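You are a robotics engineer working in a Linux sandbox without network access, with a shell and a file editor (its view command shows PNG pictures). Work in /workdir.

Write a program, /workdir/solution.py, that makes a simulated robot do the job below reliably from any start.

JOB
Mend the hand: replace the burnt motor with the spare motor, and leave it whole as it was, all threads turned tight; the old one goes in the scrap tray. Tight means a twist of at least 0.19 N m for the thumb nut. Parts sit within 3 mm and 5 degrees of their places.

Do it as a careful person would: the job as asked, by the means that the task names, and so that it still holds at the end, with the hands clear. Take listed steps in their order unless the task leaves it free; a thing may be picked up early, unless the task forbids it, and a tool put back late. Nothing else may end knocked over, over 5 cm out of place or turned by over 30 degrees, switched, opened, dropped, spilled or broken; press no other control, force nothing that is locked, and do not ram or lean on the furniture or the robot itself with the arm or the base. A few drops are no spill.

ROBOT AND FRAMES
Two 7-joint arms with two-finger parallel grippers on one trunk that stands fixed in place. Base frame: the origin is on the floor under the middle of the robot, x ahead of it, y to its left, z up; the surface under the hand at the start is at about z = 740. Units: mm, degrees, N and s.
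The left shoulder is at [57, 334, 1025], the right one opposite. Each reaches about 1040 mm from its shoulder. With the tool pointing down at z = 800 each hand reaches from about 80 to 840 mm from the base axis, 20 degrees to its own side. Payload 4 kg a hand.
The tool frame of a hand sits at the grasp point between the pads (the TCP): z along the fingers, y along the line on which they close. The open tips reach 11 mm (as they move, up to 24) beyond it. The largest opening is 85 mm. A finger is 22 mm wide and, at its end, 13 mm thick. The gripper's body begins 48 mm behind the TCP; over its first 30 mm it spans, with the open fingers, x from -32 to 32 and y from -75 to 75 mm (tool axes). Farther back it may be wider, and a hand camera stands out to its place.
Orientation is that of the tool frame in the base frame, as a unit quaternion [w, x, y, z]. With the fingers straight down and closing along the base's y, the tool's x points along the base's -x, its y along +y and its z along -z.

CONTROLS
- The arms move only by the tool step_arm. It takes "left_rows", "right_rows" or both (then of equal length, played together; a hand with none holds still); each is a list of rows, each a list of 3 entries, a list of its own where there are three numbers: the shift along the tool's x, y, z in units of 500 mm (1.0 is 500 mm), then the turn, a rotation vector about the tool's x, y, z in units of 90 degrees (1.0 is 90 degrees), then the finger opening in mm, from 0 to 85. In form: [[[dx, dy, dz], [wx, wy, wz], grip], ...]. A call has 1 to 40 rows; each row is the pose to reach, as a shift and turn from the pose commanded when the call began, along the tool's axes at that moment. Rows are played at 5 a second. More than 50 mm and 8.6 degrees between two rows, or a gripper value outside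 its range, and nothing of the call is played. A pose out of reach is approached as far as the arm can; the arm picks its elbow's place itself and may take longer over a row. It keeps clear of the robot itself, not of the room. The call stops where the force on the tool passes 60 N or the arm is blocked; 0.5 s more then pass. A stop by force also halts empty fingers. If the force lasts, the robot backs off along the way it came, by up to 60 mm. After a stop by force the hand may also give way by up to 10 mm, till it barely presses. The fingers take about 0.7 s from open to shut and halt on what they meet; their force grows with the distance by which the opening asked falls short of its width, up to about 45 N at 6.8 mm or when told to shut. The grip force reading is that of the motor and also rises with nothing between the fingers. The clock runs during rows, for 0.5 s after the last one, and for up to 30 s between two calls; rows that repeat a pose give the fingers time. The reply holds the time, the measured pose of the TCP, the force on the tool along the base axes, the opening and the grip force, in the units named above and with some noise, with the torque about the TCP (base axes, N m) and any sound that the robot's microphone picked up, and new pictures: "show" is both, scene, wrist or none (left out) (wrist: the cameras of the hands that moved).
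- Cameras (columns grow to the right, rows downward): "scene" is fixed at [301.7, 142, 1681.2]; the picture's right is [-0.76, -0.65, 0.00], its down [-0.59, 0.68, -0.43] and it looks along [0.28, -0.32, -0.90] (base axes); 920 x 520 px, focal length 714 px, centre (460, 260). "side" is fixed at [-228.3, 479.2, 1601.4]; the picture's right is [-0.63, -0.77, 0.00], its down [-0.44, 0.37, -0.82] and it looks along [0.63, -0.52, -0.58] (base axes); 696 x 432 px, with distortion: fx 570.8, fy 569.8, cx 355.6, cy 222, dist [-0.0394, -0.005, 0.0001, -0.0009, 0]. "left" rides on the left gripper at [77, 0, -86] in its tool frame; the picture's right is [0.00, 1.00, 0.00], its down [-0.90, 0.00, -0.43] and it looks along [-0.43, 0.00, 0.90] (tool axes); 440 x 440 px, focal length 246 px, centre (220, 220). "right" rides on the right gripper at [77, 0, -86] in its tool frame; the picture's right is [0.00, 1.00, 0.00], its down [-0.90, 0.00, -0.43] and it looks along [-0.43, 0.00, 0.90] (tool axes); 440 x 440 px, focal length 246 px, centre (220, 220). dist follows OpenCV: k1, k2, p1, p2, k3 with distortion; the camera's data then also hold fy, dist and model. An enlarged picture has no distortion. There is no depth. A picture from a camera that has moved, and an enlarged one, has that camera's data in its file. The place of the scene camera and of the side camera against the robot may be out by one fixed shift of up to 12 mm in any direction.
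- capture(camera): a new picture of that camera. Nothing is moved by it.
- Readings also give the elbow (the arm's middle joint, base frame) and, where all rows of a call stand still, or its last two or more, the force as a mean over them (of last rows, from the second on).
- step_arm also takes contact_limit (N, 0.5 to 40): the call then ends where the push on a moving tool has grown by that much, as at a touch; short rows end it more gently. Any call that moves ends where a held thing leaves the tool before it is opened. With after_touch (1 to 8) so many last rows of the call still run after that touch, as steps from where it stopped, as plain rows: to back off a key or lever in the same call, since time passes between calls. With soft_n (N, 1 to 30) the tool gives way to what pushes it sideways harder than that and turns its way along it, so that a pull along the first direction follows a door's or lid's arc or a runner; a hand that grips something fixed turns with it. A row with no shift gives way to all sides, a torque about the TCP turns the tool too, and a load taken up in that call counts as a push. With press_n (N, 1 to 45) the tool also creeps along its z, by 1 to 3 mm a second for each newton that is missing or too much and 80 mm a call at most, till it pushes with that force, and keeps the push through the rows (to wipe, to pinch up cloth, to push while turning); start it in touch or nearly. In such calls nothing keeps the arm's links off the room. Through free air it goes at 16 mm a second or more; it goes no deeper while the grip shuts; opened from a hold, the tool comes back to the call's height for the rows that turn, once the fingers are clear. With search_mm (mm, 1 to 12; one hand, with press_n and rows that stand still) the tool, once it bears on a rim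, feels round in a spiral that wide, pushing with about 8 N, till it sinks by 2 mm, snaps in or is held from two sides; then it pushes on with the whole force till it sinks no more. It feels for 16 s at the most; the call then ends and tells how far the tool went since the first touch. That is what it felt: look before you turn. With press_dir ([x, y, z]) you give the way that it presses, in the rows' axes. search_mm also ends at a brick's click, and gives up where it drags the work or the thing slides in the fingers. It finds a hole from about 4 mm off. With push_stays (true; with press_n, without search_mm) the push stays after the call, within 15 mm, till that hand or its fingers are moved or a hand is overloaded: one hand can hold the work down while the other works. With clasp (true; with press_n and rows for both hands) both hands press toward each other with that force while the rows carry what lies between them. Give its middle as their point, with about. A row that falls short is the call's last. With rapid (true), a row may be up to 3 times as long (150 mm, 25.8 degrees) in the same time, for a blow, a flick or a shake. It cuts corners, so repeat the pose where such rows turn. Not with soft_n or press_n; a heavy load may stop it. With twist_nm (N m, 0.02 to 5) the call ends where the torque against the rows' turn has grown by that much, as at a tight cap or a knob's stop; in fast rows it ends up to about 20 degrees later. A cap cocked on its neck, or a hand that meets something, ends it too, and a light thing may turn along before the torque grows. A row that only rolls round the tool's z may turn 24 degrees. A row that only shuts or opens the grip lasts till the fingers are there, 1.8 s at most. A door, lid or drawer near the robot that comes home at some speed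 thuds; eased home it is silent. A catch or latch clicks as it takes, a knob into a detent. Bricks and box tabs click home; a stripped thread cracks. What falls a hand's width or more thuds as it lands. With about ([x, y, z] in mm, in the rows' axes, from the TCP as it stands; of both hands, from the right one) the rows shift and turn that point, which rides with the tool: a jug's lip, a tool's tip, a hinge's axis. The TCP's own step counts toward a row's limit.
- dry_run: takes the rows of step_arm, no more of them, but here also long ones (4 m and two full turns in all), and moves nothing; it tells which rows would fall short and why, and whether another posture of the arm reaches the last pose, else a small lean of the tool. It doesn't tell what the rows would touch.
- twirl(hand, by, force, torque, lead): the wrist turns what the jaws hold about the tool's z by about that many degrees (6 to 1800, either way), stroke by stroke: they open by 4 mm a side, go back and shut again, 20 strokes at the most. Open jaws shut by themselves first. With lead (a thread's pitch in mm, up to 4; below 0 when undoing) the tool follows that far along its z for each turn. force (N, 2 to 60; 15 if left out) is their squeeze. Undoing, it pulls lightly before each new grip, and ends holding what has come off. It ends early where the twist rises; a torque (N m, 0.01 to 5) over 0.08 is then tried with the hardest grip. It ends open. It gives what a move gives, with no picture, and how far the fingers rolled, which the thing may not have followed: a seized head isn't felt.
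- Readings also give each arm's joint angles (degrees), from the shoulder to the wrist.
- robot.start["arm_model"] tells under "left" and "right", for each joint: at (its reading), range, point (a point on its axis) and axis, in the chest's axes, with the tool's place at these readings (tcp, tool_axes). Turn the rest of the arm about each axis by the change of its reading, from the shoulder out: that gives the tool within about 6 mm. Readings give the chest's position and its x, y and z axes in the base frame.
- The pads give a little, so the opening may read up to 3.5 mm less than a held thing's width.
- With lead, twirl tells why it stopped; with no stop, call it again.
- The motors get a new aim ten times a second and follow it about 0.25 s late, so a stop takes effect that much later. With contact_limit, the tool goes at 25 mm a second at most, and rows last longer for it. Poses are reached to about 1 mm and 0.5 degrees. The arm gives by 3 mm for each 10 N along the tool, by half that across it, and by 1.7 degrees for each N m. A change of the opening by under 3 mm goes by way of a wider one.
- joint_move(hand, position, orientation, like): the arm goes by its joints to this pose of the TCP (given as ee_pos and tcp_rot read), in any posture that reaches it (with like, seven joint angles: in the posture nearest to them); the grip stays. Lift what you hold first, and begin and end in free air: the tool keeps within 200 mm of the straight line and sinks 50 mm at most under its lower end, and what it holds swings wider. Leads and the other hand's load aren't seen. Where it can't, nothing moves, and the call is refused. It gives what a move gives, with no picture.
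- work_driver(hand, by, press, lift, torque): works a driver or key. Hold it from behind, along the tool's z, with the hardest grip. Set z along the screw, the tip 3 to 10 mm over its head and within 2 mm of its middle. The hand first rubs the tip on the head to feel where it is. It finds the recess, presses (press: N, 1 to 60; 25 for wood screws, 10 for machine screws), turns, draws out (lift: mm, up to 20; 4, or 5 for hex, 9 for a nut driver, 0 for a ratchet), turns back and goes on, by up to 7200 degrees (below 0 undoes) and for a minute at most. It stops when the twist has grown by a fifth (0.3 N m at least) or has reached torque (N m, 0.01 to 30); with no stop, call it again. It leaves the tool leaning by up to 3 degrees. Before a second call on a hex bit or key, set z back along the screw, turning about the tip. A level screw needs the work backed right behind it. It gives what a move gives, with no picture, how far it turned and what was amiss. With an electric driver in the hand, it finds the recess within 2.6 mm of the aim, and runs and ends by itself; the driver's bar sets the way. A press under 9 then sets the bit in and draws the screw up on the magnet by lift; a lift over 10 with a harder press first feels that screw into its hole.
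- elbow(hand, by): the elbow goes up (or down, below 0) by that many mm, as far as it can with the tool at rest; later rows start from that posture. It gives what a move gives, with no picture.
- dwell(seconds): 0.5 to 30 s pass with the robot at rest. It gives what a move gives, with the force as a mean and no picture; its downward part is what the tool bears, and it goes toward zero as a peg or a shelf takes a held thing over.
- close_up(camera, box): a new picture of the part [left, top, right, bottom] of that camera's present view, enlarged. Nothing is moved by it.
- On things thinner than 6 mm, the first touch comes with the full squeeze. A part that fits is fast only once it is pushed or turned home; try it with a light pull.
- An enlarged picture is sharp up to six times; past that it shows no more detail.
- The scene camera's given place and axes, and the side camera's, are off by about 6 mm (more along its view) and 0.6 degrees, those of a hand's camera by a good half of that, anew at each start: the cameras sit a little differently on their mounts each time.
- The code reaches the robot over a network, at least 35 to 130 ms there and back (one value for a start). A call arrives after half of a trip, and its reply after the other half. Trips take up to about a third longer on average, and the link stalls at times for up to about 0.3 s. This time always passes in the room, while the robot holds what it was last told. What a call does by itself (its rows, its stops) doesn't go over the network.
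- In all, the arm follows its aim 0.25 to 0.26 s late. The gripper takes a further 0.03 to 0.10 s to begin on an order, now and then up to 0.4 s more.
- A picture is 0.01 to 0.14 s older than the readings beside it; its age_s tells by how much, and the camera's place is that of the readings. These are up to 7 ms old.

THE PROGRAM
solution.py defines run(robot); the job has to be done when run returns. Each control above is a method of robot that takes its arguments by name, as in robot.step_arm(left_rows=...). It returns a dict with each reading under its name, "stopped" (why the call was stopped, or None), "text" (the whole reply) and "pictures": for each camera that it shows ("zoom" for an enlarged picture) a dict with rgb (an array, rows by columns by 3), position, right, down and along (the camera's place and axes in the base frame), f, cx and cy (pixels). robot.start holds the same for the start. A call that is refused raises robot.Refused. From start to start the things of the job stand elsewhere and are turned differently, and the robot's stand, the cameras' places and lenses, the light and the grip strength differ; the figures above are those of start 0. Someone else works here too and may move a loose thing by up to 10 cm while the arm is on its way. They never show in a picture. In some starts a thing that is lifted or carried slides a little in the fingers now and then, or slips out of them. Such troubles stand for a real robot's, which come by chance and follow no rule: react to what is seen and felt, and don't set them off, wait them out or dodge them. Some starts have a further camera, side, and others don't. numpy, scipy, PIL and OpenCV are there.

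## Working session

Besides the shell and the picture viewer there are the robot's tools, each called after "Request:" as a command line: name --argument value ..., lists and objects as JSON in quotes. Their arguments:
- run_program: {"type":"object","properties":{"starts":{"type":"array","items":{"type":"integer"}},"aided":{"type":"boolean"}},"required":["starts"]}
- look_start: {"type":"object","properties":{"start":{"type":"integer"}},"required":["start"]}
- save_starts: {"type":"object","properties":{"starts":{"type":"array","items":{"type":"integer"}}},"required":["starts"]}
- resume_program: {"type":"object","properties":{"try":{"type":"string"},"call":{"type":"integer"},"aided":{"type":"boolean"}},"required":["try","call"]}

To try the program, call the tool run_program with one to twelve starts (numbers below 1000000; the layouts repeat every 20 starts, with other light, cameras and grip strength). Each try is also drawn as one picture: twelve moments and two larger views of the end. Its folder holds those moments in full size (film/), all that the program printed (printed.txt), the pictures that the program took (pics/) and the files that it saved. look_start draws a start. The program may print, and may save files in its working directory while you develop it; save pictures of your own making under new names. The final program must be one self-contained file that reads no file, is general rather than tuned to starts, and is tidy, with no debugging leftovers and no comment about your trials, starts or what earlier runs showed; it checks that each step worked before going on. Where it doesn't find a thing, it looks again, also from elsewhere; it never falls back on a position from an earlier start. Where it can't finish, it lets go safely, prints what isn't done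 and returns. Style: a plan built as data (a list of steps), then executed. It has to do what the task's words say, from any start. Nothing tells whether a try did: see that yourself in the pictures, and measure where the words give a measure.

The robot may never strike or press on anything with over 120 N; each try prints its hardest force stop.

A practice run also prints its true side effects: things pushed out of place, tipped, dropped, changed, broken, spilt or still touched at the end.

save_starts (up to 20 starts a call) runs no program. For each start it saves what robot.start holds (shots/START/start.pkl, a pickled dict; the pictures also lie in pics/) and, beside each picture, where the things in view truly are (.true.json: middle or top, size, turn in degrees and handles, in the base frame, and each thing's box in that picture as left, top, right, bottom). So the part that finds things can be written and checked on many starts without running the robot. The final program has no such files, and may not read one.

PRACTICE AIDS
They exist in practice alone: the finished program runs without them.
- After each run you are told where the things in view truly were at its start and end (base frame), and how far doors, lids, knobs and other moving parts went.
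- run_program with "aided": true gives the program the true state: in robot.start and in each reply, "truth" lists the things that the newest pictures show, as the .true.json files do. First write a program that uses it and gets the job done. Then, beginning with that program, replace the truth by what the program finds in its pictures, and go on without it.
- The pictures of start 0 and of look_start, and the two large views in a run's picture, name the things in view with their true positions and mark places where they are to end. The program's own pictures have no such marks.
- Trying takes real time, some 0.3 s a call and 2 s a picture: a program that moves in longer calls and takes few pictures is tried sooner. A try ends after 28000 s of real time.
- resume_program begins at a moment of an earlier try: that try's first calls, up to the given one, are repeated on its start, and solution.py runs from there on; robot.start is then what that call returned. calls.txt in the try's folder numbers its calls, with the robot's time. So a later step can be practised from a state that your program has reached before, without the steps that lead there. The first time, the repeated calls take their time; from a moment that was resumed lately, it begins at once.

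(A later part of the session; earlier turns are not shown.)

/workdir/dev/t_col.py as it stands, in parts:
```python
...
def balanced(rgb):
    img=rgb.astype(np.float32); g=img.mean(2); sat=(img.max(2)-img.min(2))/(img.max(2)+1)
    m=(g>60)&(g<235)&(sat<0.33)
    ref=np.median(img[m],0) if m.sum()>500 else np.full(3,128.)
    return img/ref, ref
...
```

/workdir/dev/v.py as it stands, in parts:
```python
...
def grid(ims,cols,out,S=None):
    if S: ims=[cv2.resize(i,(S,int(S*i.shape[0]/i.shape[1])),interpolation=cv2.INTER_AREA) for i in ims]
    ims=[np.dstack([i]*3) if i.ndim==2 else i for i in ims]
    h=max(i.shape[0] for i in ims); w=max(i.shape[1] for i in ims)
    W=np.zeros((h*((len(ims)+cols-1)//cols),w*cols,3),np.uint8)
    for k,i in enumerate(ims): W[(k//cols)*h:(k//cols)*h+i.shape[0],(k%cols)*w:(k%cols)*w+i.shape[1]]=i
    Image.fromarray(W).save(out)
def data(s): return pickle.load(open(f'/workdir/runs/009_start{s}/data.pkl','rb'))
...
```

View /tmp/a.png

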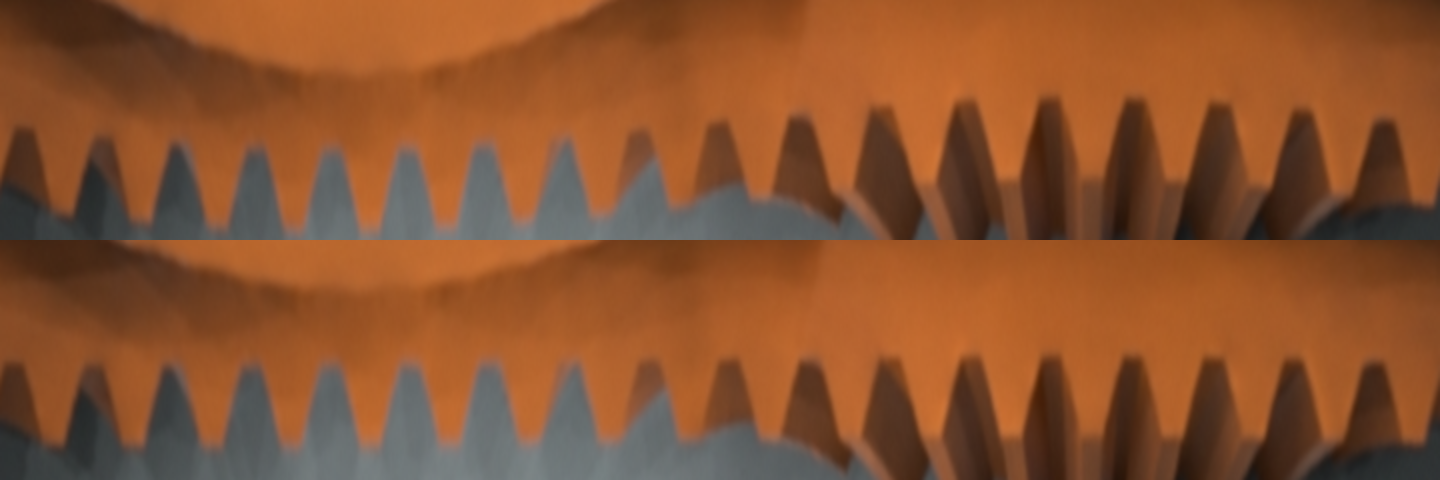

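```bash
mkdir -p /workdir/dev/src; cd /workdir/dev/src; cat > 1_geometry.py <<'E'
"""Mend the robot hand: swap its burnt motor for the spare and close it up again.

Units are mm, degrees, N and N m. The frame of every part has its origin in the middle of the
part's underside, with z up and x along its length.
"""
import itertools
from dataclasses import dataclass
from typing import Callable

import cv2
import numpy as np
from scipy.optimize import least_squares, minimize
from scipy.spatial import ConvexHull
from scipy.spatial.transform import Rotation

UP = np.array([0.0, 0.0, 1.0])


class Trouble(Exception):
    """An action did not have the effect that it should have had."""


# ------------------------------------------------------------------------------------ geometry

def turn(vector):
    return Rotation.from_rotvec(vector, degrees=True).as_matrix()


def rotvec(matrix):
    return Rotation.from_matrix(matrix).as_rotvec(degrees=True)


def spin(angle):
    return turn([0, 0, angle])


def wrap(angle, period=360.0):
    return (angle + period / 2) % period - period / 2


def norm(vector):
    return np.linalg.norm(vector, axis=-1)


def unit(vector):
    return vector / np.maximum(norm(vector), 1e-9)[..., None]


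def bearing(vector):
    return np.degrees(np.arctan2(vector[1], vector[0]))


def swing(start, end):
    """The shortest rotation vector that takes one direction to another."""
    axis = np.cross(start, end)
    return unit(axis) * np.degrees(np.arctan2(norm(axis), start @ end))


def down(yaw, pitch=0.0):
    """The tool pointing down; at yaw 0 its camera is on the robot's side."""
    return spin(yaw) @ np.diag([-1.0, 1.0, -1.0]) @ turn([0, pitch, 0])


class Pose:
    """A rigid frame with origin p and axes R."""

    def __init__(self, p=(0, 0, 0), R=None):
        self.p = np.array(p, float)
        self.R = np.eye(3) if R is None else R

    def __matmul__(self, other):
        return Pose(self.at(other.p), self.R @ other.R)

    def at(self, points):
        return np.asarray(points, float) @ self.R.T + self.p

    def local(self, points):
        return (np.asarray(points, float) - self.p) @ self.R

    def inverse(self):
        return Pose(-self.R.T @ self.p, self.R.T)

    def nudged(self, change):
        """Moved by a shift and a rotation vector in its own axes."""
        return self @ Pose(change[:3], turn(change[3:]))

    def spun(self, angle):
        return Pose(self.p, self.R @ spin(angle))

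    def raised(self, height):
        return Pose(self.p + UP * height, self.R)

    @property
    def yaw(self):
        return bearing(self.R[:, 0])

    @property
    def lean(self):
        """The angle between its z and the vertical, whichever way z points."""
        return np.degrees(np.arccos(min(1.0, abs(self.R[2, 2]))))


def box(xs, ys, zs):
    return np.array(list(itertools.product(xs, ys, zs)), float)


def drum(radius, *heights):
    angles = np.radians(np.arange(0, 360, 22.5))
    return np.array([[radius * np.cos(a), radius * np.sin(a), z] for z in heights for a in angles])


def skin(corners, spacing):
    """Points all over the faces of an axis-parallel box."""
    low, high = corners.min(0), corners.max(0)
    points = box(*[np.linspace(a, b, int((b - a) / spacing) + 2) for a, b in zip(low, high)])
    return points[np.any((points == low) | (points == high), axis=1)]


class Solid:
    """A convex obstacle."""

    def __init__(self, corners):
        self.faces = np.unique(ConvexHull(corners).equations.round(4), axis=0)

    def gaps(self, points):
        return np.max(points @ self.faces[:, :3].T + self.faces[:, 3], axis=-1)


def clearance(points, solids):
    return min(solid.gaps(points).min() for solid in solids)


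E
cat > 2_vision.py <<'E'
# -------------------------------------------------------------------------------------- vision

# Ranges of hue, saturation and brightness, against the grey of the surroundings.
COLOURS = {
    "brass": ((31, 62), (0.38, 1), (0.25, 9)),
    "orange": ((8, 30), (0.5, 1), (0.25, 9)),
    "brown": ((5, 34), (0.3, 1), (0.12, 1.3)),
    "red": ((343, 368), (0.42, 1), (0.25, 9)),
    "blue": ((205, 245), (0.38, 1), (0.2, 9)),
    "cream": ((12, 55), (0.07, 0.22), (1.1, 9)),
    "black": ((0, 360), (0, 0.4), (0, 0.58)),
    "table": ((0, 360), (0, 0.07), (0.68, 1.32)),
}


def sample(image, pixels):
    """The image at any array of pixel positions; zero outside it."""
    flat = pixels.reshape(-1, 2).astype(np.float32)
    padded = np.vstack([flat, np.zeros((-len(flat) % 512, 2), np.float32)]).reshape(-1, 512, 2)
    values = cv2.remap(image, padded, None, cv2.INTER_LINEAR).reshape((-1,) + image.shape[2:])
    return values[:len(flat)].reshape(pixels.shape[:-1] + image.shape[2:])


class View:
    """A picture together with the camera that took it."""

    def __init__(self, picture, mount_error=np.zeros(6)):
        self.rgb = np.asarray(picture["rgb"], np.float32)
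        self.size = np.array(self.rgb.shape[1::-1])
        self.focal = float(picture["f"])
        self.centre = np.array([picture["cx"], picture["cy"]], float) - 0.5
        axes = np.column_stack([picture["right"], picture["down"], picture["along"]])
        self.stated = Pose(picture["position"], Rotation.from_matrix(axes).as_matrix())
        self.eye = self.stated.nudged(mount_error)
        self.gradients = {}
        smooth = cv2.GaussianBlur(self.rgb, (0, 0), 0.8)
        most, least = smooth.max(2), smooth.min(2)
        grey = smooth[(least > 60) & (most < 240) & (least > 0.67 * most)]
        self.balanced = smooth / (np.median(grey, axis=0) if len(grey) > 500 else np.float32(128))
        self.hsv = cv2.cvtColor(self.balanced, cv2.COLOR_RGB2HSV)

    def project(self, points):
        local = self.eye.local(points)
        return self.centre + self.focal * local[..., :2] / np.maximum(local[..., 2:], 1.0)

    def ground(self, pixel, height):
        """Where the ray through a pixel comes down to that height."""
        ray = self.eye.R @ np.append((pixel - self.centre) / self.focal, 1.0)
        return self.eye.p + ray * (height - self.eye.p[2]) / min(ray[2], -1e-3)

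    def scale(self, point):
        """Pixels for each mm at that point."""
        return self.focal / max(self.eye.local(point)[2], 1.0)

    def inside(self, pixels, margin=4):
        return np.all((pixels >= margin) & (pixels < self.size - margin), axis=-1)

    def mask(self, colour):
        (first, last), saturation, brightness = COLOURS[colour]
        hue, s, v = np.moveaxis(self.hsv, 2, 0)
        return (((hue - first) % 360 <= last - first) & (s >= saturation[0]) & (s <= saturation[1])
                & (v >= brightness[0]) & (v <= brightness[1])).astype(np.uint8)

    def share(self, colour, points):
        """The share of these points that show the colour."""
        return float(np.mean(sample(self.mask(colour), self.project(points))))

    def blobs(self, colour, height):
        """Patches of a colour as (place at that height, area in mm^2, mask)."""
        count, labels, stats, middles = cv2.connectedComponentsWithStats(self.mask(colour))
        found = []
        for k in range(1, count):
            if stats[k, cv2.CC_STAT_AREA] >= 12:
                place = self.ground(middles[k], height)
                area = stats[k, cv2.CC_STAT_AREA] / self.scale(place) ** 2
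                found.append((place, area, labels == k))
        return found

    def gradient(self, blur):
        if blur not in self.gradients:
            image = cv2.GaussianBlur(np.log(self.rgb + 25), (0, 0), blur)
            self.gradients[blur] = [cv2.Sobel(image, cv2.CV_32F, 1 - k, k, scale=0.31 * blur)
                                    for k in (0, 1)]
        return self.gradients[blur]

    def contrast(self, pixels, normals, blur):
        """How strong an edge there is at these pixels, across these normals."""
        across, along = (sample(image, pixels) for image in self.gradient(blur))
        return np.sqrt(np.mean((across * normals[..., :1] + along * normals[..., 1:]) ** 2, -1))

    def outline(self, model, pose):
        """The model's edge points, with their pixels and their normals in the picture."""
        edges = model(pose.local(self.eye.p))
        pixels = self.project(pose.at(edges[:, :3]))
        tangents = unit(self.project(pose.at(edges[:, :3] + 0.1 * edges[:, 3:])) - pixels)
        return edges[:, :3], pixels, tangents[:, ::-1] * [1, -1]


def fit_silhouette(view, weights, corners, guesses, step):
    """Slide and spin a convex shape on its level till it covers the most weight."""
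    weights = weights.astype(np.float32)

    def moved(guess, x):
        return Pose(guess.p + [x[0], x[1], 0], spin(x[2]) @ guess.R)

    def loss(x, guess):
        pixels = np.clip(view.project(moved(guess, x).at(corners)), -2000, 2000)
        cover = np.zeros(weights.shape, np.uint8)
        cv2.fillConvexPoly(cover, cv2.convexHull((pixels * 16).astype(np.int32)), 1, shift=4)
        return -cv2.mean(weights, cover)[0] * cv2.countNonZero(cover)

    options = dict(initial_simplex=np.vstack([np.zeros(3), np.diag([step, step, 15.0])]),
                   xatol=0.3, fatol=3, maxfev=150)
    fits = [(minimize(loss, np.zeros(3), args=(guess,), method="Nelder-Mead", options=options),
             guess) for guess in guesses]
    best, guess = min(fits, key=lambda fit: fit[0].fun)
    return moved(guess, best.x), -best.fun / max(1, np.sum(weights > 0))


def slide_to_edges(view, model, pose, reach):
    """Shift a pose on its level to where its outline meets the most contrast."""
    scale = view.scale(pose.p)
    blur = max(1.0, round(0.6 * scale) / 2)
    steps = np.arange(-reach * scale, reach * scale + 1, 1.3 * blur)
    shifts = np.stack(np.meshgrid(steps, steps), -1).reshape(-1, 1, 2)
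    points, pixels, normals = view.outline(model, pose)
    thin = slice(None, None, len(points) // 100 + 1)
    contrast = view.contrast(pixels[thin] + shifts, normals[thin], blur)
    scores = np.mean(contrast / (contrast + 0.15), axis=1)
    middle = pose.at(points.mean(0))
    place = view.ground(view.project(middle) + shifts[np.argmax(scores), 0], middle[2])
    return scores.max(), Pose(pose.p + place - middle, pose.R)


def fit_edges(view, model, pose, spread):
    """Fit a pose to the picture's edges; returns it with the share of the outline that agrees.

    spread tells how far each of the three shifts and three turns can be expected to be off.
    """
    spread = np.maximum(np.array(spread, float), 1e-3)
    scale, change = view.scale(pose.p), np.zeros(6)
    for reach in (1.2, 0.8, 0.5, 0.4):
        points, pixels, normals = view.outline(model, pose.nudged(change))
        shown = view.inside(pixels)
        if shown.sum() < 12:
            return pose, 0.0
        points, pixels, normals = points[shown], pixels[shown], normals[shown]
        offsets = np.linspace(-1, 1, 25) * max(reach * scale, 2.0)
        profile = view.contrast(pixels[:, None] + offsets[:, None] * normals[:, None],
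                                normals[:, None], 1.2)
        inner = profile[:, 1:-1]
        peaks = inner * (inner >= profile[:, :-2]) * (inner > profile[:, 2:])
        k = np.argmax(peaks * np.exp(-(offsets[1:-1] / offsets[-1]) ** 2), axis=1)
        rows = np.arange(len(k))
        before, peak, after = profile[rows, k], peaks[rows, k], profile[rows, k + 2]
        fine = np.clip((before - after) / np.minimum(2 * (before - 2 * peak + after), -1e-9), -1, 1)
        targets = pixels + (offsets[k + 1] + fine * (offsets[1] - offsets[0]))[:, None] * normals
        trust = (peak > 0.025) * peak / (peak + 0.1)

        def misses(x):
            return np.sum((view.project(pose.nudged(x).at(points)) - targets) * normals, 1) / scale

        for _ in range(3):
            miss = misses(change)
            slopes = np.column_stack([(misses(change + 1e-3 * e) - miss) / 1e-3 for e in np.eye(6)])
            weights = trust / 0.09 / (1 + (miss / (0.4 * reach)) ** 2)
            change = change - np.linalg.solve(
                slopes.T @ (slopes * weights[:, None]) + np.diag(spread ** -2),
                slopes.T @ (weights * miss) + change / spread ** 2)
    agrees = (np.abs(misses(change)) < max(0.25, 1.0 / scale)) & (trust > 0)
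    return pose.nudged(change), float(np.mean(agrees))


E
cat > 3_things.py <<'E'
# ---------------------------------------------------------------- what the things look like
# An edge model gives, for a camera at `eye`, points on the visible edges and their tangents.

def ring(radius, height, count, middle=(0, 0)):
    angles = np.arange(count) * 2 * np.pi / count
    c, s, zero = np.cos(angles), np.sin(angles), np.zeros(count)
    return np.column_stack([middle[0] + radius * c, middle[1] + radius * s, zero + height,
                            -s, c, zero])


def near_side(edges, eye):
    outward = edges[:, [4, 3]] * [1, -1]
    return edges[np.sum(outward * unit(eye - edges[:, :3])[:, :2], axis=1) > 0.25]


def line(start, end, count):
    start, end = np.array(start, float), np.array(end, float)
    points = np.linspace(start, end, count + 2)[1:-1]
    return np.hstack([points, np.tile(unit(end - start), (count, 1))])


def rectangle(half_length, half_width, height, counts):
    a, b = half_length, half_width
    return np.vstack([line([-a, s * b, height], [a, s * b, height], counts[0]) for s in (1, -1)]
                     + [line([s * a, -b, height], [s * a, b, height], counts[1]) for s in (1, -1)])


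def nut_edges(eye):
    return np.vstack([ring(11.3, 14, 60), ring(3.4, 14, 24), near_side(ring(11.4, 4, 60), eye)])


def gear_edges(eye):
    flanks = [line(spin(tooth + 7.8 * s) @ [11.0, 0, 8], spin(tooth + 2.3 * s) @ [13.1, 0, 8], 2)
              for tooth in range(0, 360, 20) for s in (1, -1)]
    return np.vstack([ring(6.9, 12, 40), ring(3.3, 12, 24)] + flanks)


def motor_edges(eye):
    edges = [rectangle(16.9, 8.95, 38, (20, 12)), ring(1.13, 38.3, 8, (-13, 5.5)),
             ring(1.13, 38.3, 8, (-13, -5.5))]
    end = 16.9 * np.sign(eye[0])
    if abs(eye[0]) > 40:
        edges += [line([end, y, 18], [end, y, 38], 8) for y in (8.95, -8.95)]
        edges += [line([end, -8.95, 0], [end, 8.95, 0], 10)]
    return np.vstack(edges)


def guard_edges(eye):
    return np.vstack([rectangle(17.56, 6.7, 21.3, (16, 10)), rectangle(61, 42, 4, (20, 20)),
                      ring(3.5, 4, 10, (49, 0)), ring(3.5, 4, 10, (-49, 0))])


@dataclass(frozen=True)
class Kind:
    """One sort of loose part."""
    colour: str
    edges: Callable
    body: np.ndarray        # corners of the coloured body
    bulk: tuple             # corners of the convex pieces that it takes up
    marks: tuple            # (colour, points) by which it is recognised
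    symmetry: float         # the turn after which it looks the same
    grips: tuple            # (tool yaw, width between the pads)
    grip_height: float      # of the point on its axis that the pads take
    grip_depth: float       # how far the finger tips go past that point
    engagement: float       # how far it is lowered onto or into its seat

    @property
    def radius(self):
        return max(norm(piece[:, :2]).max() for piece in self.bulk)

    @property
    def height(self):
        return max(piece[:, 2].max() for piece in self.bulk)


def motor_kind(colour):
    body = box((-17, 17), (-9, 9), (0, 38))
    marks = ((colour, box((-6, 0, 3), (-7, 7), (38,))), ("brass", drum(1.0, 44, 46) + [9, 0, 0]))
    return Kind(colour, motor_edges, body, (body, box((6, 12), (-3, 3), (38, 47))), marks, 360,
                ((180, 18), (0, 18), (90, 34), (270, 34)), 30, 6, 16)


NUT = Kind("brass", nut_edges, drum(11.4, 4, 14), (drum(11.4, 0, 14),),
           (("brass", drum(7, 14)),), 0, tuple((yaw, 22.6) for yaw in range(0, 360, 30)), 9, 6, 12)
GEAR = Kind("orange", gear_edges, np.vstack([drum(12.5, 0, 8), drum(6.9, 12)]), (drum(13, 0, 12),),
            (("orange", drum(5, 12)),), 20, tuple((yaw, 24.5) for yaw in range(0, 360, 20)),
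            4.5, 3, 10)
HANDLE = box((-18, 18), (-7, 7), (4, 22))
GUARD = Kind("black", guard_edges, HANDLE, (HANDLE, box((-61, 61), (-42, 42), (0, 4))),
             (("black", box((-12, -4, 4, 12), (-3, 3), (22,))),), 180, ((180, 14), (0, 14)),
             14, 7, 16)
GOOD_MOTOR, BURNT_MOTOR = motor_kind("blue"), motor_kind("brown")

# The hand on its stand, from the table under the middle of its guard, x towards its fingers.
STUD_X, NUT_Z, GUARD_Z, GEAR_Z, MOTOR_Z, MOTOR_X, MOTOR_Y, SHAFT_X = 49, 91, 87, 72, 34, -7, 24, 9
HAND_PIECES = (
    box((-123, 62), (-55, 55), (0, 8)), box((-61, 59), (-42, 42), (0, 50)),
    box((39, 59), (-42, 42), (0, 87)), box((-61, -37), (-33, 33), (0, 87)),
    box((-118, -61), (-32, 32), (0, 72)), box((59, 167), (-42, 42), (0, 75)),
    box((-24, 22), (40, 96), (0, 62)), box((15, 37), (-35, 35), (0, 82)),
    box((46, 52), (-3, 3), (0, 103)), box((-52, -46), (-3, 3), (0, 103)))
THREAD_PITCH, THREAD_LENGTH = 1.0, 6.0
TRAY = box((-60, 60), (-45, 45), (0, 26))
CARD_FACE = np.vstack([box((-210, 210), (-96,), (0,)), box((-210, 210), (0,), (265,))])
CARD = np.vstack([CARD_FACE, box((-210, 210), (96,), (0,))])


def match(view, kind, guesses, reach, spread):
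    """The best fit of a part near the guessed poses, or None if the picture doesn't show it."""
    slid = sorted((slide_to_edges(view, kind.edges, guess, reach) for guess in guesses),
                  key=lambda result: -result[0])
    fits = [fit_edges(view, kind.edges, pose, spread) for _, pose in slid[:3]]
    fits = [(pose, agreement) for pose, agreement in fits if agreement > 0.45
            and all(view.share(colour, pose.at(points)) > 0.5 for colour, points in kind.marks)]
    return max(fits, key=lambda fit: fit[1])[0] if fits else None


def nut_pair(view, table):
    """The undersides of two nuts that have the guard's handle between them, or None."""
    nuts = [place for place, area, _ in view.blobs("brass", table + NUT_Z + 11) if 200 < area < 900]
    for a, b in itertools.combinations(nuts, 2):
        handle = (a + b) / 2 + np.outer(np.linspace(-0.12, 0.12, 7), b - a) + 4 * UP
        if abs(norm(b - a) - 2 * STUD_X) < 10 and view.share("black", handle) > 0.6:
            return np.array([a, b]) - 11 * UP
    return None


def find_card(view, table):
    """The pose of the instruction card and its area in the picture, or (None, 0)."""
    cream = cv2.morphologyEx(view.mask("cream"), cv2.MORPH_OPEN, np.ones((3, 3), np.uint8))
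    if cream.sum() < 1200:
        return None, 0
    place = view.ground(np.median(np.argwhere(cream), axis=0)[::-1], table + 100)
    facing = bearing(place - view.eye.p) - 90
    guesses = [Pose([place[0], place[1], table], spin(facing + a)).nudged([along, 60, 0, 0, 0, 0])
               for a in (-60, -30, 0, 30, 60) for along in (-100, 100)]
    weights = cream.astype(float) - bare_table(view)
    pose, cover = fit_silhouette(view, weights, CARD_FACE, guesses, 40)
    return (pose, int(cream.sum())) if cover > 0.5 else (None, 0)


def bare_table(view):
    """The mask of the largest smooth patch that has the table's colour."""
    across, along = view.gradient(2.0)
    rough = np.hypot(across.mean(2), along.mean(2)) > 0.035
    smooth = cv2.erode(view.mask("table") * ~rough, np.ones((3, 3), np.uint8))
    count, labels, stats, _ = cv2.connectedComponentsWithStats(smooth, connectivity=4)
    if count < 2:
        return smooth
    return (labels == 1 + np.argmax(stats[1:, cv2.CC_STAT_AREA])).astype(np.uint8)


E
cat > ../mk.sh <<'E'
#!/bin/bash
# builds dev/prog.py (the clean program)
cd /workdir/dev; cat src/[0-9]_*.py > prog.py
E
chmod +x ../mk.sh; ../mk.sh; cd ..; cat > t4.py <<'E'
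from prog import *; from v import *; import json,time
for s in range(20):
    st=pickle.load(open(f'/workdir/shots/{s}/start.pkl','rb'))
    T={t['name']:t for f in ('scene','left','right') for t in json.load(open(f'/workdir/shots/{s}/pics/000_{f}.true.json'))['things']}
    out=[]
    for c in ('scene','left','right'):
        p=nut_pair(View(st['pictures'][c]),740)
        out.append(None if p is None else (p.mean(0)[:2]-T['gear guard']['centre'][:2]).round().tolist())
    print(s,out)
ims=[]
for s in SS:
    d=data(s); v=View([p for t,p in d['pics'] if t=='over'][0]); t=time.time()
    c,n=find_card(v,740); lf=d['truth']['leaflet']; L=Pose([*lf['centre'][:2],740],spin(lf['yaw']))
    print(s,nut_pair(v,740).mean(0).round()-d['truth']['gear guard']['centre'],L.local(c.p).round(),round(wrap(c.yaw-L.yaw),1),n,round(time.time()-t,2))
    im=v.rgb.astype(np.uint8); im[bare_table(v)>0,1]=200; im[v.mask('cream')>0,2]=0
    cv2.polylines(im,[v.project(c.at(CARD_FACE[[0,1,3,2]])).astype(np.int32)],True,(255,0,0)); ims.append(im)
grid(ims,4,'/tmp/a.png')
E
python3 t4.py
```

```text
0 [[-10.0, -5.0], [-6.0, 0.0], None]
1 [[5.0, 1.0], [4.0, -5.0], [3.0, -2.0]]
2 [None, [-0.0, 0.0], [-3.0, -5.0]]
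3 [[6.0, 10.0], [-0.0, 0.0], None]
4 [[16.0, 6.0], [0.0, -1.0], [-5.0, -7.0]]
5 [[1.0, 3.0], None, None]
6 [[12.0, -1.0], [-5.0, -2.0], [-5.0, -4.0]]
7 [None, [0.0, 8.0], [-2.0, -3.0]]
8 [[-11.0, -1.0], [-3.0, -4.0], [-3.0, 5.0]]
9 [[2.0, -7.0], [-4.0, 1.0], [-2.0, 9.0]]
10 [[2.0, 6.0], None, None]
11 [[0.0, 2.0], [-3.0, 3.0], None]
12 [[8.0, -6.0], [-2.0, -3.0], [-3.0, -9.0]]
13 [None, [2.0, 0.0], [2.0, -0.0]]
14 [None, [-0.0, 7.0], [-0.0, -4.0]]
15 [[-1.0, 0.0], [2.0, 1.0], [-4.0, -6.0]]
16 [[2.0, 4.0], [-3.0, 5.0], [0.0, 1.0]]
17 [[10.0, -8.0], None, None]
18 [[2.0, -18.0], None, None]
19 [None, [-1.0, 3.0], None]
1 [ 3. -2. -7.] [2. 4. 0.] -3.2 24154 0.6
2 [ 2.  2. -7.] [-1.  3.  0.] -1.3 15050 0.6
5 [-4.  3. -7.] [-14.  -3.   0.] -0.2 9860 0.56
10 [ 2.  2. -7.] [-2.  7.  0.] 1.3 16858 0.67
12 [ 1. -3. -7.] [4. 2. 0.] -0.8 18028 0.54
14 [-1.  2. -7.] [-13. -26.   0.] -9.0 13904 0.57
17 [ 3.  0. -7.] [-2.  1.  0.] -5.3 21169 0.54
18 [ 0. -1. -7.] [-2.  3.  0.] 0.3 18760 0.61
```

View /tmp/a.png

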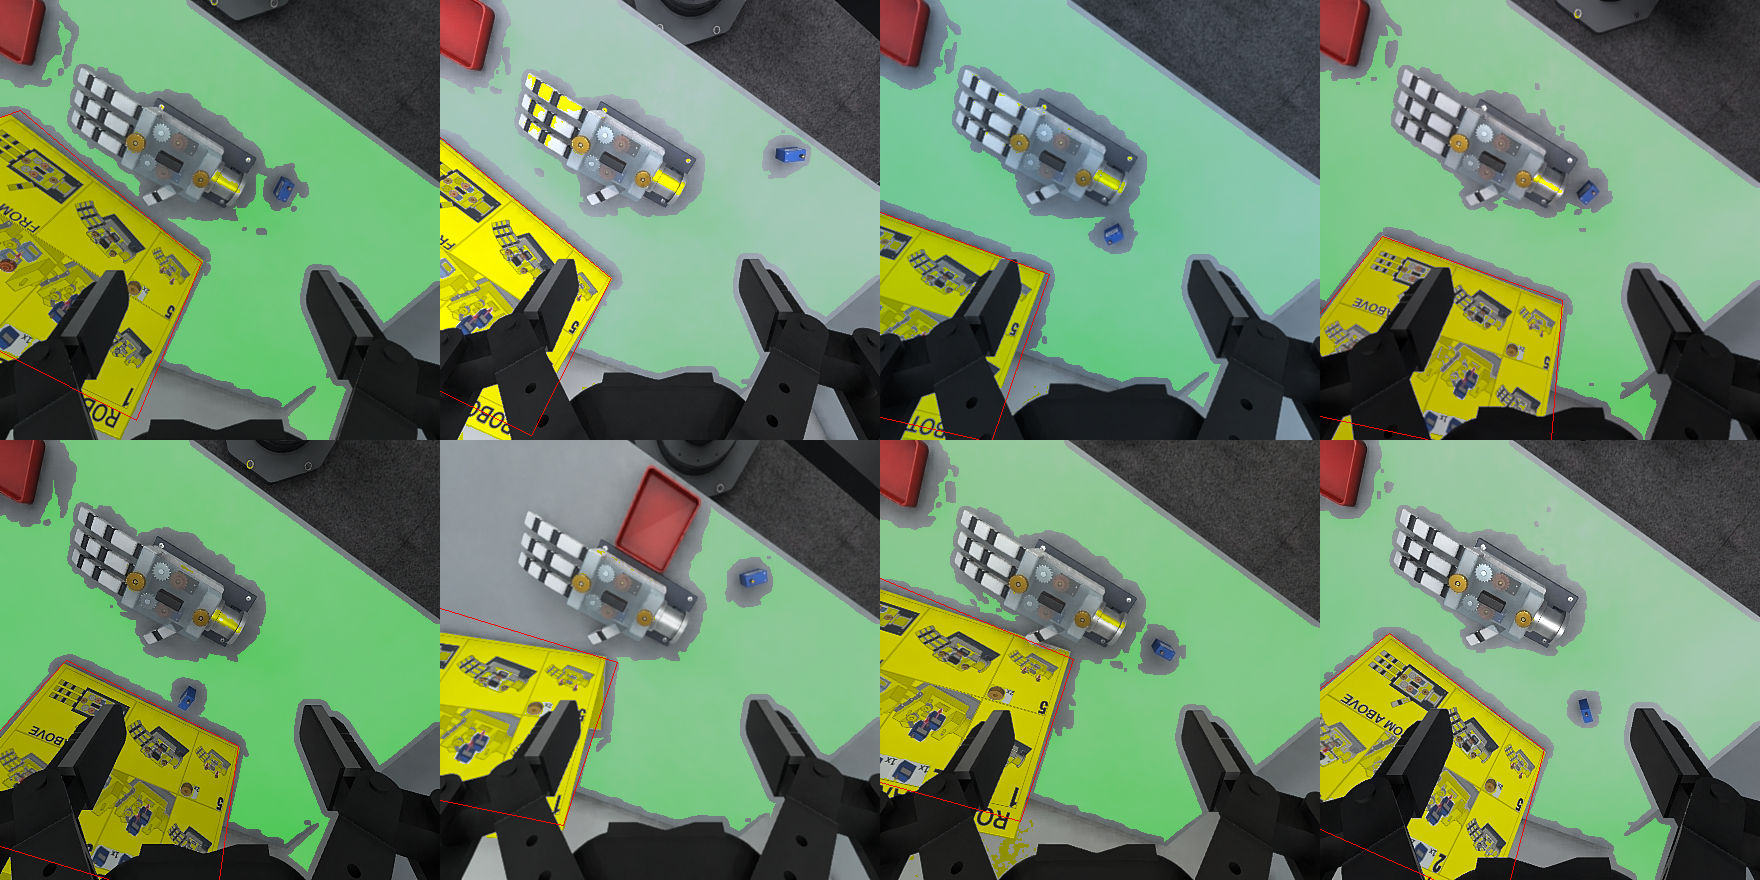

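```bash
cd /workdir; sed -n '/^def run/,$p' solution.py; python3 - <<'E'
import pickle,numpy as np
for s in (0,1,2,7,13,19):
    st=pickle.load(open(f'shots/{s}/start.pkl','rb'))
    print(s,st['chest position'],st['chest axes'][0],st['left_ee_pos'],st['left_tcp_rot'],st['left_joint angles'],st['right_ee_pos'],st['right_joint angles'][6],st['pictures']['left']['f'],st['pictures']['left']['rgb'].shape,st['pictures']['scene']['rgb'].shape)
print(list(st)); print(st['arm_model']['left'].keys() if isinstance(st['arm_model']['left'],dict) else ''); print(str(st['arm_model']['left'])[:900])
E
tail -12 runs/009_start1/printed.txt | cut -c1-250; grep -o "stopped in[^']*" -rh runs/*/printed.txt | sed 's/[0-9]\+/N/g' | sort | uniq -c | sort -rn | head
```

```text
def run(robot):
    t0=time.time()
    L=Arm(robot,'left'); R=Arm(robot,'right')
    T={}
    def note(r):
        for t in r.get('truth',[]):
            if 'centre' in t: T[t['name']+str(round(t['centre'][1]/20)) if t['name']=='thumb nut' else t['name']]=t
    note(robot.start)
    pics=[]
    def keep(tag,r,k):
        note(r); pics.append((tag,r['pictures'][k]))
    R.move([330,-480,1150],down(20,0),hold=1); R.rep('right')
    L.move([330,480,1150],down(40,0),hold=1); L.rep('left')
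    keep('scene',robot.capture(camera='scene'),'scene')
    keep('right',robot.capture(camera='right'),'right')
    keep('left',robot.capture(camera='left'),'left')
    c=np.array(T['gear guard']['centre'])
    L.move([c[0]-30,c[1]+60,1100],down(30,0),hold=1); L.rep('over')
    keep('over',robot.capture(camera='left'),'left')
    for yaw,tilt,z in ((20,-15,905),(90,0,950),(160,15,905),(250,0,895)):
        Rr=down(yaw,tilt)
        L.move(np.array([c[0],c[1],845])-(z-845)*Rr[:,2],Rr,hold=2); L.rep('cal')
        for s in (1,-1):
            keep('cal',L.zoom([c[0],c[1]+49*s,845],24),'zoom')
    keep('full',robot.capture(camera='left'),'left')
    pickle.dump(dict(pics=pics,truth=T),open('data.pkl','wb'))
    print('real',t0,time.time()-t0)
0 [-0.1, 0.1, 1024.5] [1.0, -0.0002, 0.0] [405.7, 216.4, 1087.1] [0.0, 0.0, 1.0, 0.0] [-38.1, 27.2, -85.9, 89.6, 27.1, 88.5, 132.0] [479.0, -256.8, 1048.9] 139.8 245.9 (440, 440, 3) (520, 920, 3)
1 [0.1, 0.2, 1024.8] [1.0, -0.0002, 0.0] [449.0, 306.9, 1104.5] [0.001, -0.001, 1.0, 0.0] [-47.2, 33.1, -88.6, 82.6, 33.3, 95.3, 142.3] [453.8, -71.3, 1104.8] 142.5 245.9 (440, 440, 3) (520, 920, 3)
2 [-0.2, 0.0, 1024.7] [1.0, -0.0002, 0.0] [421.8, 183.1, 1109.6] [0.0, 0.0, 1.0, 0.0] [3.0, 12.0, -24.2, 82.4, 4.9, 86.6, 153.0] [437.6, -141.0, 1121.8] 144.5 245.9 (440, 440, 3) (520, 920, 3)
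7 [0.0, 0.0, 1024.8] [1.0, -0.0002, 0.0] [490.7, 389.7, 1077.1] [0.0, 0.0, 1.0, 0.0] [33.9, 25.0, 65.5, 81.9, -22.7, 87.3, -149.4] [445.1, -115.1, 1074.3] 143.0 245.9 (440, 440, 3) (520, 920, 3)
13 [-0.2, 0.0, 1025.0] [1.0, -0.0002, 0.0] [504.1, 288.2, 1051.2] [0.0, 0.0, 1.0, 0.0] [-36.1, 39.1, -78.8, 80.7, 38.2, 90.3, 140.6] [443.9, -120.0, 1078.6] 142.0 245.9 (440, 440, 3) (520, 920, 3)
19 [0.0, 0.1, 1025.0] [1.0, 0.0, 0.0] [514.0, 176.0, 1035.6] [0.0, 0.0, 1.0, 0.0] [-6.6, 29.9, -42.8, 76.5, 20.0, 81.1, 144.7] [435.5, -147.0, 1048.3] 140.8 245.9 (440, 440, 3) (520, 920, 3)
['stopped', 'text', 'time_s', 'left_ee_pos', 'left_tcp_rot', 'left_contact_force', 'left_torque', 'left_width', 'left_grasp_force', 'left_joint angles', 'left_elbow', 'right_ee_pos', 'right_tcp_rot', 'right_contact_force', 'right_torque', 'right_width', 'right_grasp_force', 'right_joint angles', 'right_elbow', 'chest position', 'chest axes', 'pictures', 'arm_model']
dict_keys(['at', 'range', 'point', 'axis', 'slides', 'tcp', 'tool_axes'])
{'at': [-6.64, 29.92, -42.76, 76.54, 20.05, 81.1, 144.7], 'range': [[-175.0, 175.0], [-126.0, 126.0], [-175.0, 175.0], [2.0, 145.0], [-175.0, 175.0], [-117.0, 117.0], [-175.0, 175.0]], 'point': [[60.0, 330.0, -128.4], [59.4, 335.3, 0.0], [162.9, 353.8, 182.3], [263.9, 360.9, 366.8], [428.8, 236.8, 336.8], [514.1, 176.2, 320.4], [514.1, 176.0, 153.0]], 'axis': [[0.0, 0.0, -1.0], [-0.1156, 0.9933, 0.0], [0.4955, 0.0577, 0.8667], [0.4996, 0.7973, -0.3387], [0.8064, -0.5709, -0.1544], [0.5778, 0.8162, 0.0], [0.0003, -0.0002, -1.0]], 'slides': [False, False, False, False, False, False, False], 'tcp': [514.1, 176.0, 10.9], 'tool_axes': [[-1.0, 0.0, -0.0003], [0.0, 1.0, -0.0002], [0.0003, -0.0002, -1.0]]}
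right t 4.7 pos [329.4, -481.3, 1150.5] e [-0.3, -0.7, 0.2] [0.0, -0.1, -0.0] q7 175.3 F [-0.3, -0.7, 0.8] T [0.0, 0.01, 0.0] w 85.0 0.0 []
left t 6.8 pos [329.0, 479.1, 1149.4] e [-0.5, -0.4, -0.3] [0.0, -0.1, -0.1] q7 134.9 F [0.0, 0.0, -0.5] T [-0.03, -0.01, -0.01] w 85.2 0.0 []
over t 9.9 pos [560.2, 217.8, 1099.9] e [0.1, 0.5, -0.1] [-0.1, 0.1, 0.3] q7 112.3 F [-0.5, -0.6, 0.6] T [-0.01, -0.01, -0.02] w 85.2 0.1 []
cal t 12.2 pos [575.0, 152.9, 902.2] e [-0.3, 0.9, -0.6] [0.1, 0.1, 0.0] q7 93.6 F [0.55, -0.2, -1.06] T [0.02, -0.03, 0.01] w 85.2 0.0 []
cal t 15.2 pos [590.9, 157.2, 950.2] e [0.7, 0.2, 0.2] [-0.1, 0.1, -0.3] q7 49.3 F [0.13, 0.1, 0.22] T [0.02, -0.01, -0.01] w 85.2 0.1 []
cal t 18.2 pos [575.7, 162.8, 903.6] e [0.2, 0.4, 0.5] [-0.1, 0.1, -0.1] q7 -20.0 F [0.41, 0.1, -0.14] T [0.0, -0.02, 0.01] w 85.2 0.1 []
cal t 21.8 pos [590.6, 157.1, 895.6] e [0.5, 0.1, 0.5] [-0.1, -0.1, 0.0] q7 -93.0 F [0.06, 0.26, 0.05] T [-0.04, 0.02, 0.0] w 85.2 0.0 []
real 1797845122.9936404 29.644075393676758
      7 stopped in row N (left hand): the force on the tool changed by as much as was asked; the commanded pose now li
      6 stopped in row N (left hand): the force on the tool changed by as much as was asked; the commanded pose now lies on the row
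      6 stopped in row N (left hand): the force on the tool changed 
```

```bash
cd /workdir/dev/src; python3 - <<'E'
s=open('3_things.py').read()
i=s.index('def bare_table')
s=s[:i]+'''def bare_table(view):
    """The mask of the large smooth patches that have the table's colour."""
    across, along = view.gradient(2.0)
    rough = np.hypot(across.mean(2), along.mean(2)) > 0.035
    smooth = cv2.erode(view.mask("table") * ~rough, np.ones((3, 3), np.uint8))
    _, labels, stats, _ = cv2.connectedComponentsWithStats(smooth, connectivity=4)
    return smooth * (stats[labels, cv2.CC_STAT_AREA] > 2500)


'''
open('3_things.py','w').write(s)
E
cat > 4_arm.py <<'E'
# ------------------------------------------------------------------------------------- the arm

TIP = 24                # the nearly shut finger tips reach this far beyond the TCP
WRIST = 310             # from the TCP back to the wrist
REACH = 722             # from the shoulder to the wrist
ROLL_RANGE = 163        # of the last joint, either way
GRIPPER_BODY = np.vstack([
    skin(box((-38, 38), (-75, 75), (-85, -48)), 12), skin(box((38, 105), (-26, 26), (-112, -65)), 12),
    skin(box((-75, 105), (-50, 50), (-200, -100)), 20), skin(box((-50, 50), (-50, 50), (-360, -200)), 30)])


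def gripper_points(opening):
    """Points all over the hand, in its tool frame."""
    half, tip = opening / 2, np.interp(opening, (28, 45, 85), (TIP, 22, 11))
    finger = np.vstack([skin(box((-11, 11), (half, half + 13), (tip - 38, tip)), 5),
                        skin(box((-20, 20), (half, half + 33), (-48, tip - 37)), 7)])
    return np.vstack([finger, finger * [1, -1, 1], GRIPPER_BODY])


def route(start, goal, step, roll=None):
    """Poses from start to goal, in rows that the arm accepts; roll picks the way round."""
    tip = swing(start.R[:, 2], goal.R[:, 2])
    if roll is None:
        roll = rotvec((turn(tip) @ start.R).T @ goal.R)[2]
    count = int(np.ceil(max(1, norm(goal.p - start.p) / step, np.hypot(norm(tip), roll) / 8)))
    return [Pose(start.p + (goal.p - start.p) * t, turn(tip * t) @ start.R @ spin(roll * t))
            for t in np.arange(1, count + 1) / count]


class Arm:
    """One arm with its camera. `pose` is where it is, `aim` where it was told to be."""

    def __init__(self, robot, side):
        self.robot, self.side = robot, side
        self.read(robot.start)
        self.grip = min(85.0, self.width)
        self.take_pose_as_aim()
        chest = Pose(robot.start["chest position"], np.array(robot.start["chest axes"]).T)
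        self.shoulder = chest.at(robot.start["arm_model"][side]["point"][1])
        self.camera = View(robot.start["pictures"][side])
        self.mount = self.pose.inverse() @ self.camera.stated
        self.mount_error = np.zeros(6)

    def read(self, reply):
        w, x, y, z = reply[self.side + "_tcp_rot"]
        self.pose = Pose(reply[self.side + "_ee_pos"], Rotation.from_quat([x, y, z, w]).as_matrix())
        self.width = reply[self.side + "_width"]
        self.wrist = reply[self.side + "_joint angles"][6]
        self.force = np.array(reply[self.side + "_contact_force"])
        self.torque = np.array(reply[self.side + "_torque"])
        self.stopped = reply["stopped"]

    def take_pose_as_aim(self):
        self.aim, self.readings = self.pose, 1

    def reaches(self, pose):
        return 270 < norm(pose.at([0, 0, -WRIST]) - self.shoulder) < REACH

    def roll_to(self, pose):
        """The roll that takes the tool to a pose, and the last joint's angle there."""
        roll = rotvec((turn(swing(self.aim.R[:, 2], pose.R[:, 2])) @ self.aim.R).T @ pose.R)[2]
        swept = wrap(bearing(pose.at([0, 0, -WRIST]) - self.shoulder)
                     - bearing(self.aim.at([0, 0, -WRIST]) - self.shoulder))
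        wrist = wrap(self.wrist + roll + swept)
        return wrist - self.wrist - swept, wrist

    def send(self, rows, end, options):
        start = self.aim
        self.read(self.robot.step_arm(**{self.side + "_rows": rows}, **options))
        self.grip = rows[-1][2]
        miss, twist = self.pose.p - end.p, rotvec(self.pose.R @ end.R.T)
        if self.stopped or "press_n" in options or norm(miss) > 6 or norm(twist) > 2:
            self.take_pose_as_aim()
        elif norm(end.p - start.p) > 5 and norm(self.force) < 2.5:
            # Rows count from an aim that is never reported: the mean of the readings tracks it.
            self.readings = min(self.readings + 1, 6)
            self.aim = Pose(end.p + miss / self.readings, turn(twist / self.readings) @ end.R)
        else:
            self.aim = end

    def play(self, poses, grip=None, **options):
        """Go through the poses; returns whether it got through them without a stop."""
        grip = self.grip if grip is None else grip
        while poses:
            steps = [self.aim.inverse() @ pose for pose in poses[:40]]
            steps = list(itertools.takewhile(lambda s: norm(rotvec(s.R)) < 170, steps)) or steps[:1]
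            rows = [[list(s.p / 500), list(rotvec(s.R) / 90), grip] for s in steps]
            self.send(rows, poses[len(steps) - 1], options)
            if self.stopped:
                return False
            poses = poses[len(steps):]
        return True

    def move(self, goal, grip=None, step=40, **options):
        return self.play(route(self.aim, goal, step), grip, **options)

    def jaws(self, opening):
        self.play([self.aim], opening)

    def roll(self, angle, advance=0.0, step=23.0, **options):
        """Turn about the tool's z while advancing along it; returns how far it turned."""
        count, before = int(np.ceil(abs(angle) / step)), self.wrist
        rows = [[[0, 0, advance * t / 500], [0, 0, angle * t / 90], self.grip]
                for t in np.arange(1, count + 1) / count]
        start = self.pose
        self.send(rows, self.aim @ Pose(UP * advance, spin(angle)), options)
        return self.wrist - before + wrap((start.inverse() @ self.pose).yaw - self.wrist + before)

    def picture(self):
        return View(self.robot.capture(camera=self.side)["pictures"][self.side], self.mount_error)

    def close_up(self, point, radius):
        """An enlarged picture of what lies within that radius of a point."""
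        self.camera.eye = (self.pose @ self.mount).nudged(self.mount_error)
        size = self.camera.size
        half = np.clip(radius * self.camera.scale(point), size.min() / 12 + 1, size.min() / 2 - 1)
        middle = np.clip(self.camera.project(point), half, size - half)
        corners = [int(v) for v in np.concatenate([middle - int(half), middle + int(half)])]
        reply = self.robot.close_up(camera=self.side, box=corners)
        return View(reply["pictures"]["zoom"], self.mount_error)


E
cat > 5_bench.py <<'E'
# ------------------------------------------------------------- the bench and getting about on it

TABLE_Z = 740           # roughly; it is measured along with the camera
HEADROOM = 58           # above the table, what travels passes over any loose thing
LOOKOUT = 335           # the height above the table from which the bench is surveyed
CELL = 5                # of the map of bare table


@dataclass
class Part:
    name: str
    kind: Kind
    seat: Pose = None       # its place in the hand
    pose: Pose = None       # where it was last known to be
    lost: bool = False      # whether it has left that place unseen

    @property
    def on_seat(self):
        """Whether it is on or just above its seat."""
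        return not self.lost and norm((self.pose.p - self.seat.p)[:2]) < 4

    def solids(self, pose=None):
        return [Solid((pose or self.pose).at(piece)) for piece in self.kind.bulk]


@dataclass
class Grasp:
    tool: Pose              # in the part's frame
    width: float
    awkwardness: float


def grasps(kind):
    """All the ways to take a part; the plain ones, from above and in the middle, have awkwardness 0."""
    for (yaw, width), pitch, aside, depth in itertools.product(
            kind.grips, (0, 10, -10, 20, -20, 32, -32, 45, -45), (0, 4, -4, 8, -8), (1.0, 0.5)):
        R = down(yaw, pitch)
        tool = Pose(UP * kind.grip_height + R @ [aside, 0, depth * kind.grip_depth - TIP], R)
        yield Grasp(tool, width, abs(pitch) / 15 + abs(aside) / 4 + 2 * (1 - depth)
                    + 0.7 * (width != kind.grips[0][1]))


class Bench:
    """What is known of the bench, and the moves that rest on that knowledge."""

    def __init__(self, robot):
        self.robot = robot
        self.arm = None
        self.table = TABLE_Z
        self.hand = None            # the frame of the hand under repair
        self.fixed = []             # obstacles that stay where they are
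        self.card = self.tray = None
        self.parts = {}
        self.cells = self.room = None
        self.load = self.hold = self.hold_width = None      # the held part and its pose in the tool

    def obstacles(self, *ignored):
        solids = list(self.fixed)
        if self.tray is not None and not any(thing is self.tray for thing in ignored):
            solids.append(Solid(self.tray.at(TRAY)))
        for part in self.parts.values():
            if part.pose and not part.lost and not any(part is p for p in ignored + (self.load,)):
                solids += part.solids()
        return solids

    def suits(self, pose, opening, solids, margin):
        """Whether the tool can stand at this pose, clear of the table and of the obstacles."""
        if not self.arm.reaches(pose) or abs(self.arm.roll_to(pose)[1]) > ROLL_RANGE:
            return False
        points = pose.at(gripper_points(opening))
        return points[:, 2].min() > self.table + 0.5 and clearance(points, solids) > margin

    def load_points(self):
        if self.load is None:
            return np.zeros((0, 3))
        return self.hold.at(np.vstack([skin(piece, 10) for piece in self.load.kind.bulk]))

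    def check_hold(self):
        if self.load is not None and self.arm.width < self.hold_width / 2:
            part, self.load = self.load, None
            part.pose, part.lost = self.arm.pose @ self.hold, True
            raise Trouble(f"the {part.name} slipped out of the fingers")

    def travel(self, goal, opening=None):
        """Up, across and down to a pose, no higher than the obstacles ask for."""
        arm, solids = self.arm, self.obstacles()
        points = np.vstack([gripper_points(max(arm.width, opening or 0)), self.load_points()])
        start, roll = arm.aim, arm.roll_to(goal)[0]
        margin = min(12, *(clearance(end.at(points), solids) - 1 for end in (start, goal)))
        floor = max(self.table + HEADROOM - 3 - (points @ end.R[2]).min() for end in (start, goal))
        for height in np.arange(max(floor, min(start.p[2], goal.p[2])), self.table + 400, 15):
            high = [end.raised(max(0, height - end.p[2])) for end in (start, goal)]
            legs = [route(start, high[0], 40), route(*high, 40, roll), route(high[1], goal, 40)]
            probes = route(*high, 12, roll)
            if all(clearance(pose.at(points), solids) >= margin for pose in probes):
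                break
        else:
            raise Trouble("there is no clear way for the arm")
        legs[1] += [legs[1][-1]] * (norm(high[1].p - goal.p) < 2)
        for leg, length in zip(legs, (norm(high[0].p - start.p), 2, norm(high[1].p - goal.p))):
            if length >= 2:
                arrived = arm.play(leg, opening if leg is not legs[0] else None)
                self.check_hold()
                if not arrived:
                    raise Trouble(f"the arm was stopped: {arm.stopped}")
        if norm(arm.pose.p - goal.p) > 6 or norm(rotvec(arm.pose.R @ goal.R.T)) > 4:
            raise Trouble("the arm fell short of its goal")

    def creep(self, above, goal, slow, limit=4):
        """By way of `above` to the goal, the last `slow` mm slowly, stopping at a touch."""
        near = Pose(goal.p + unit(above.p - goal.p) * min(slow, norm(above.p - goal.p)), goal.R)
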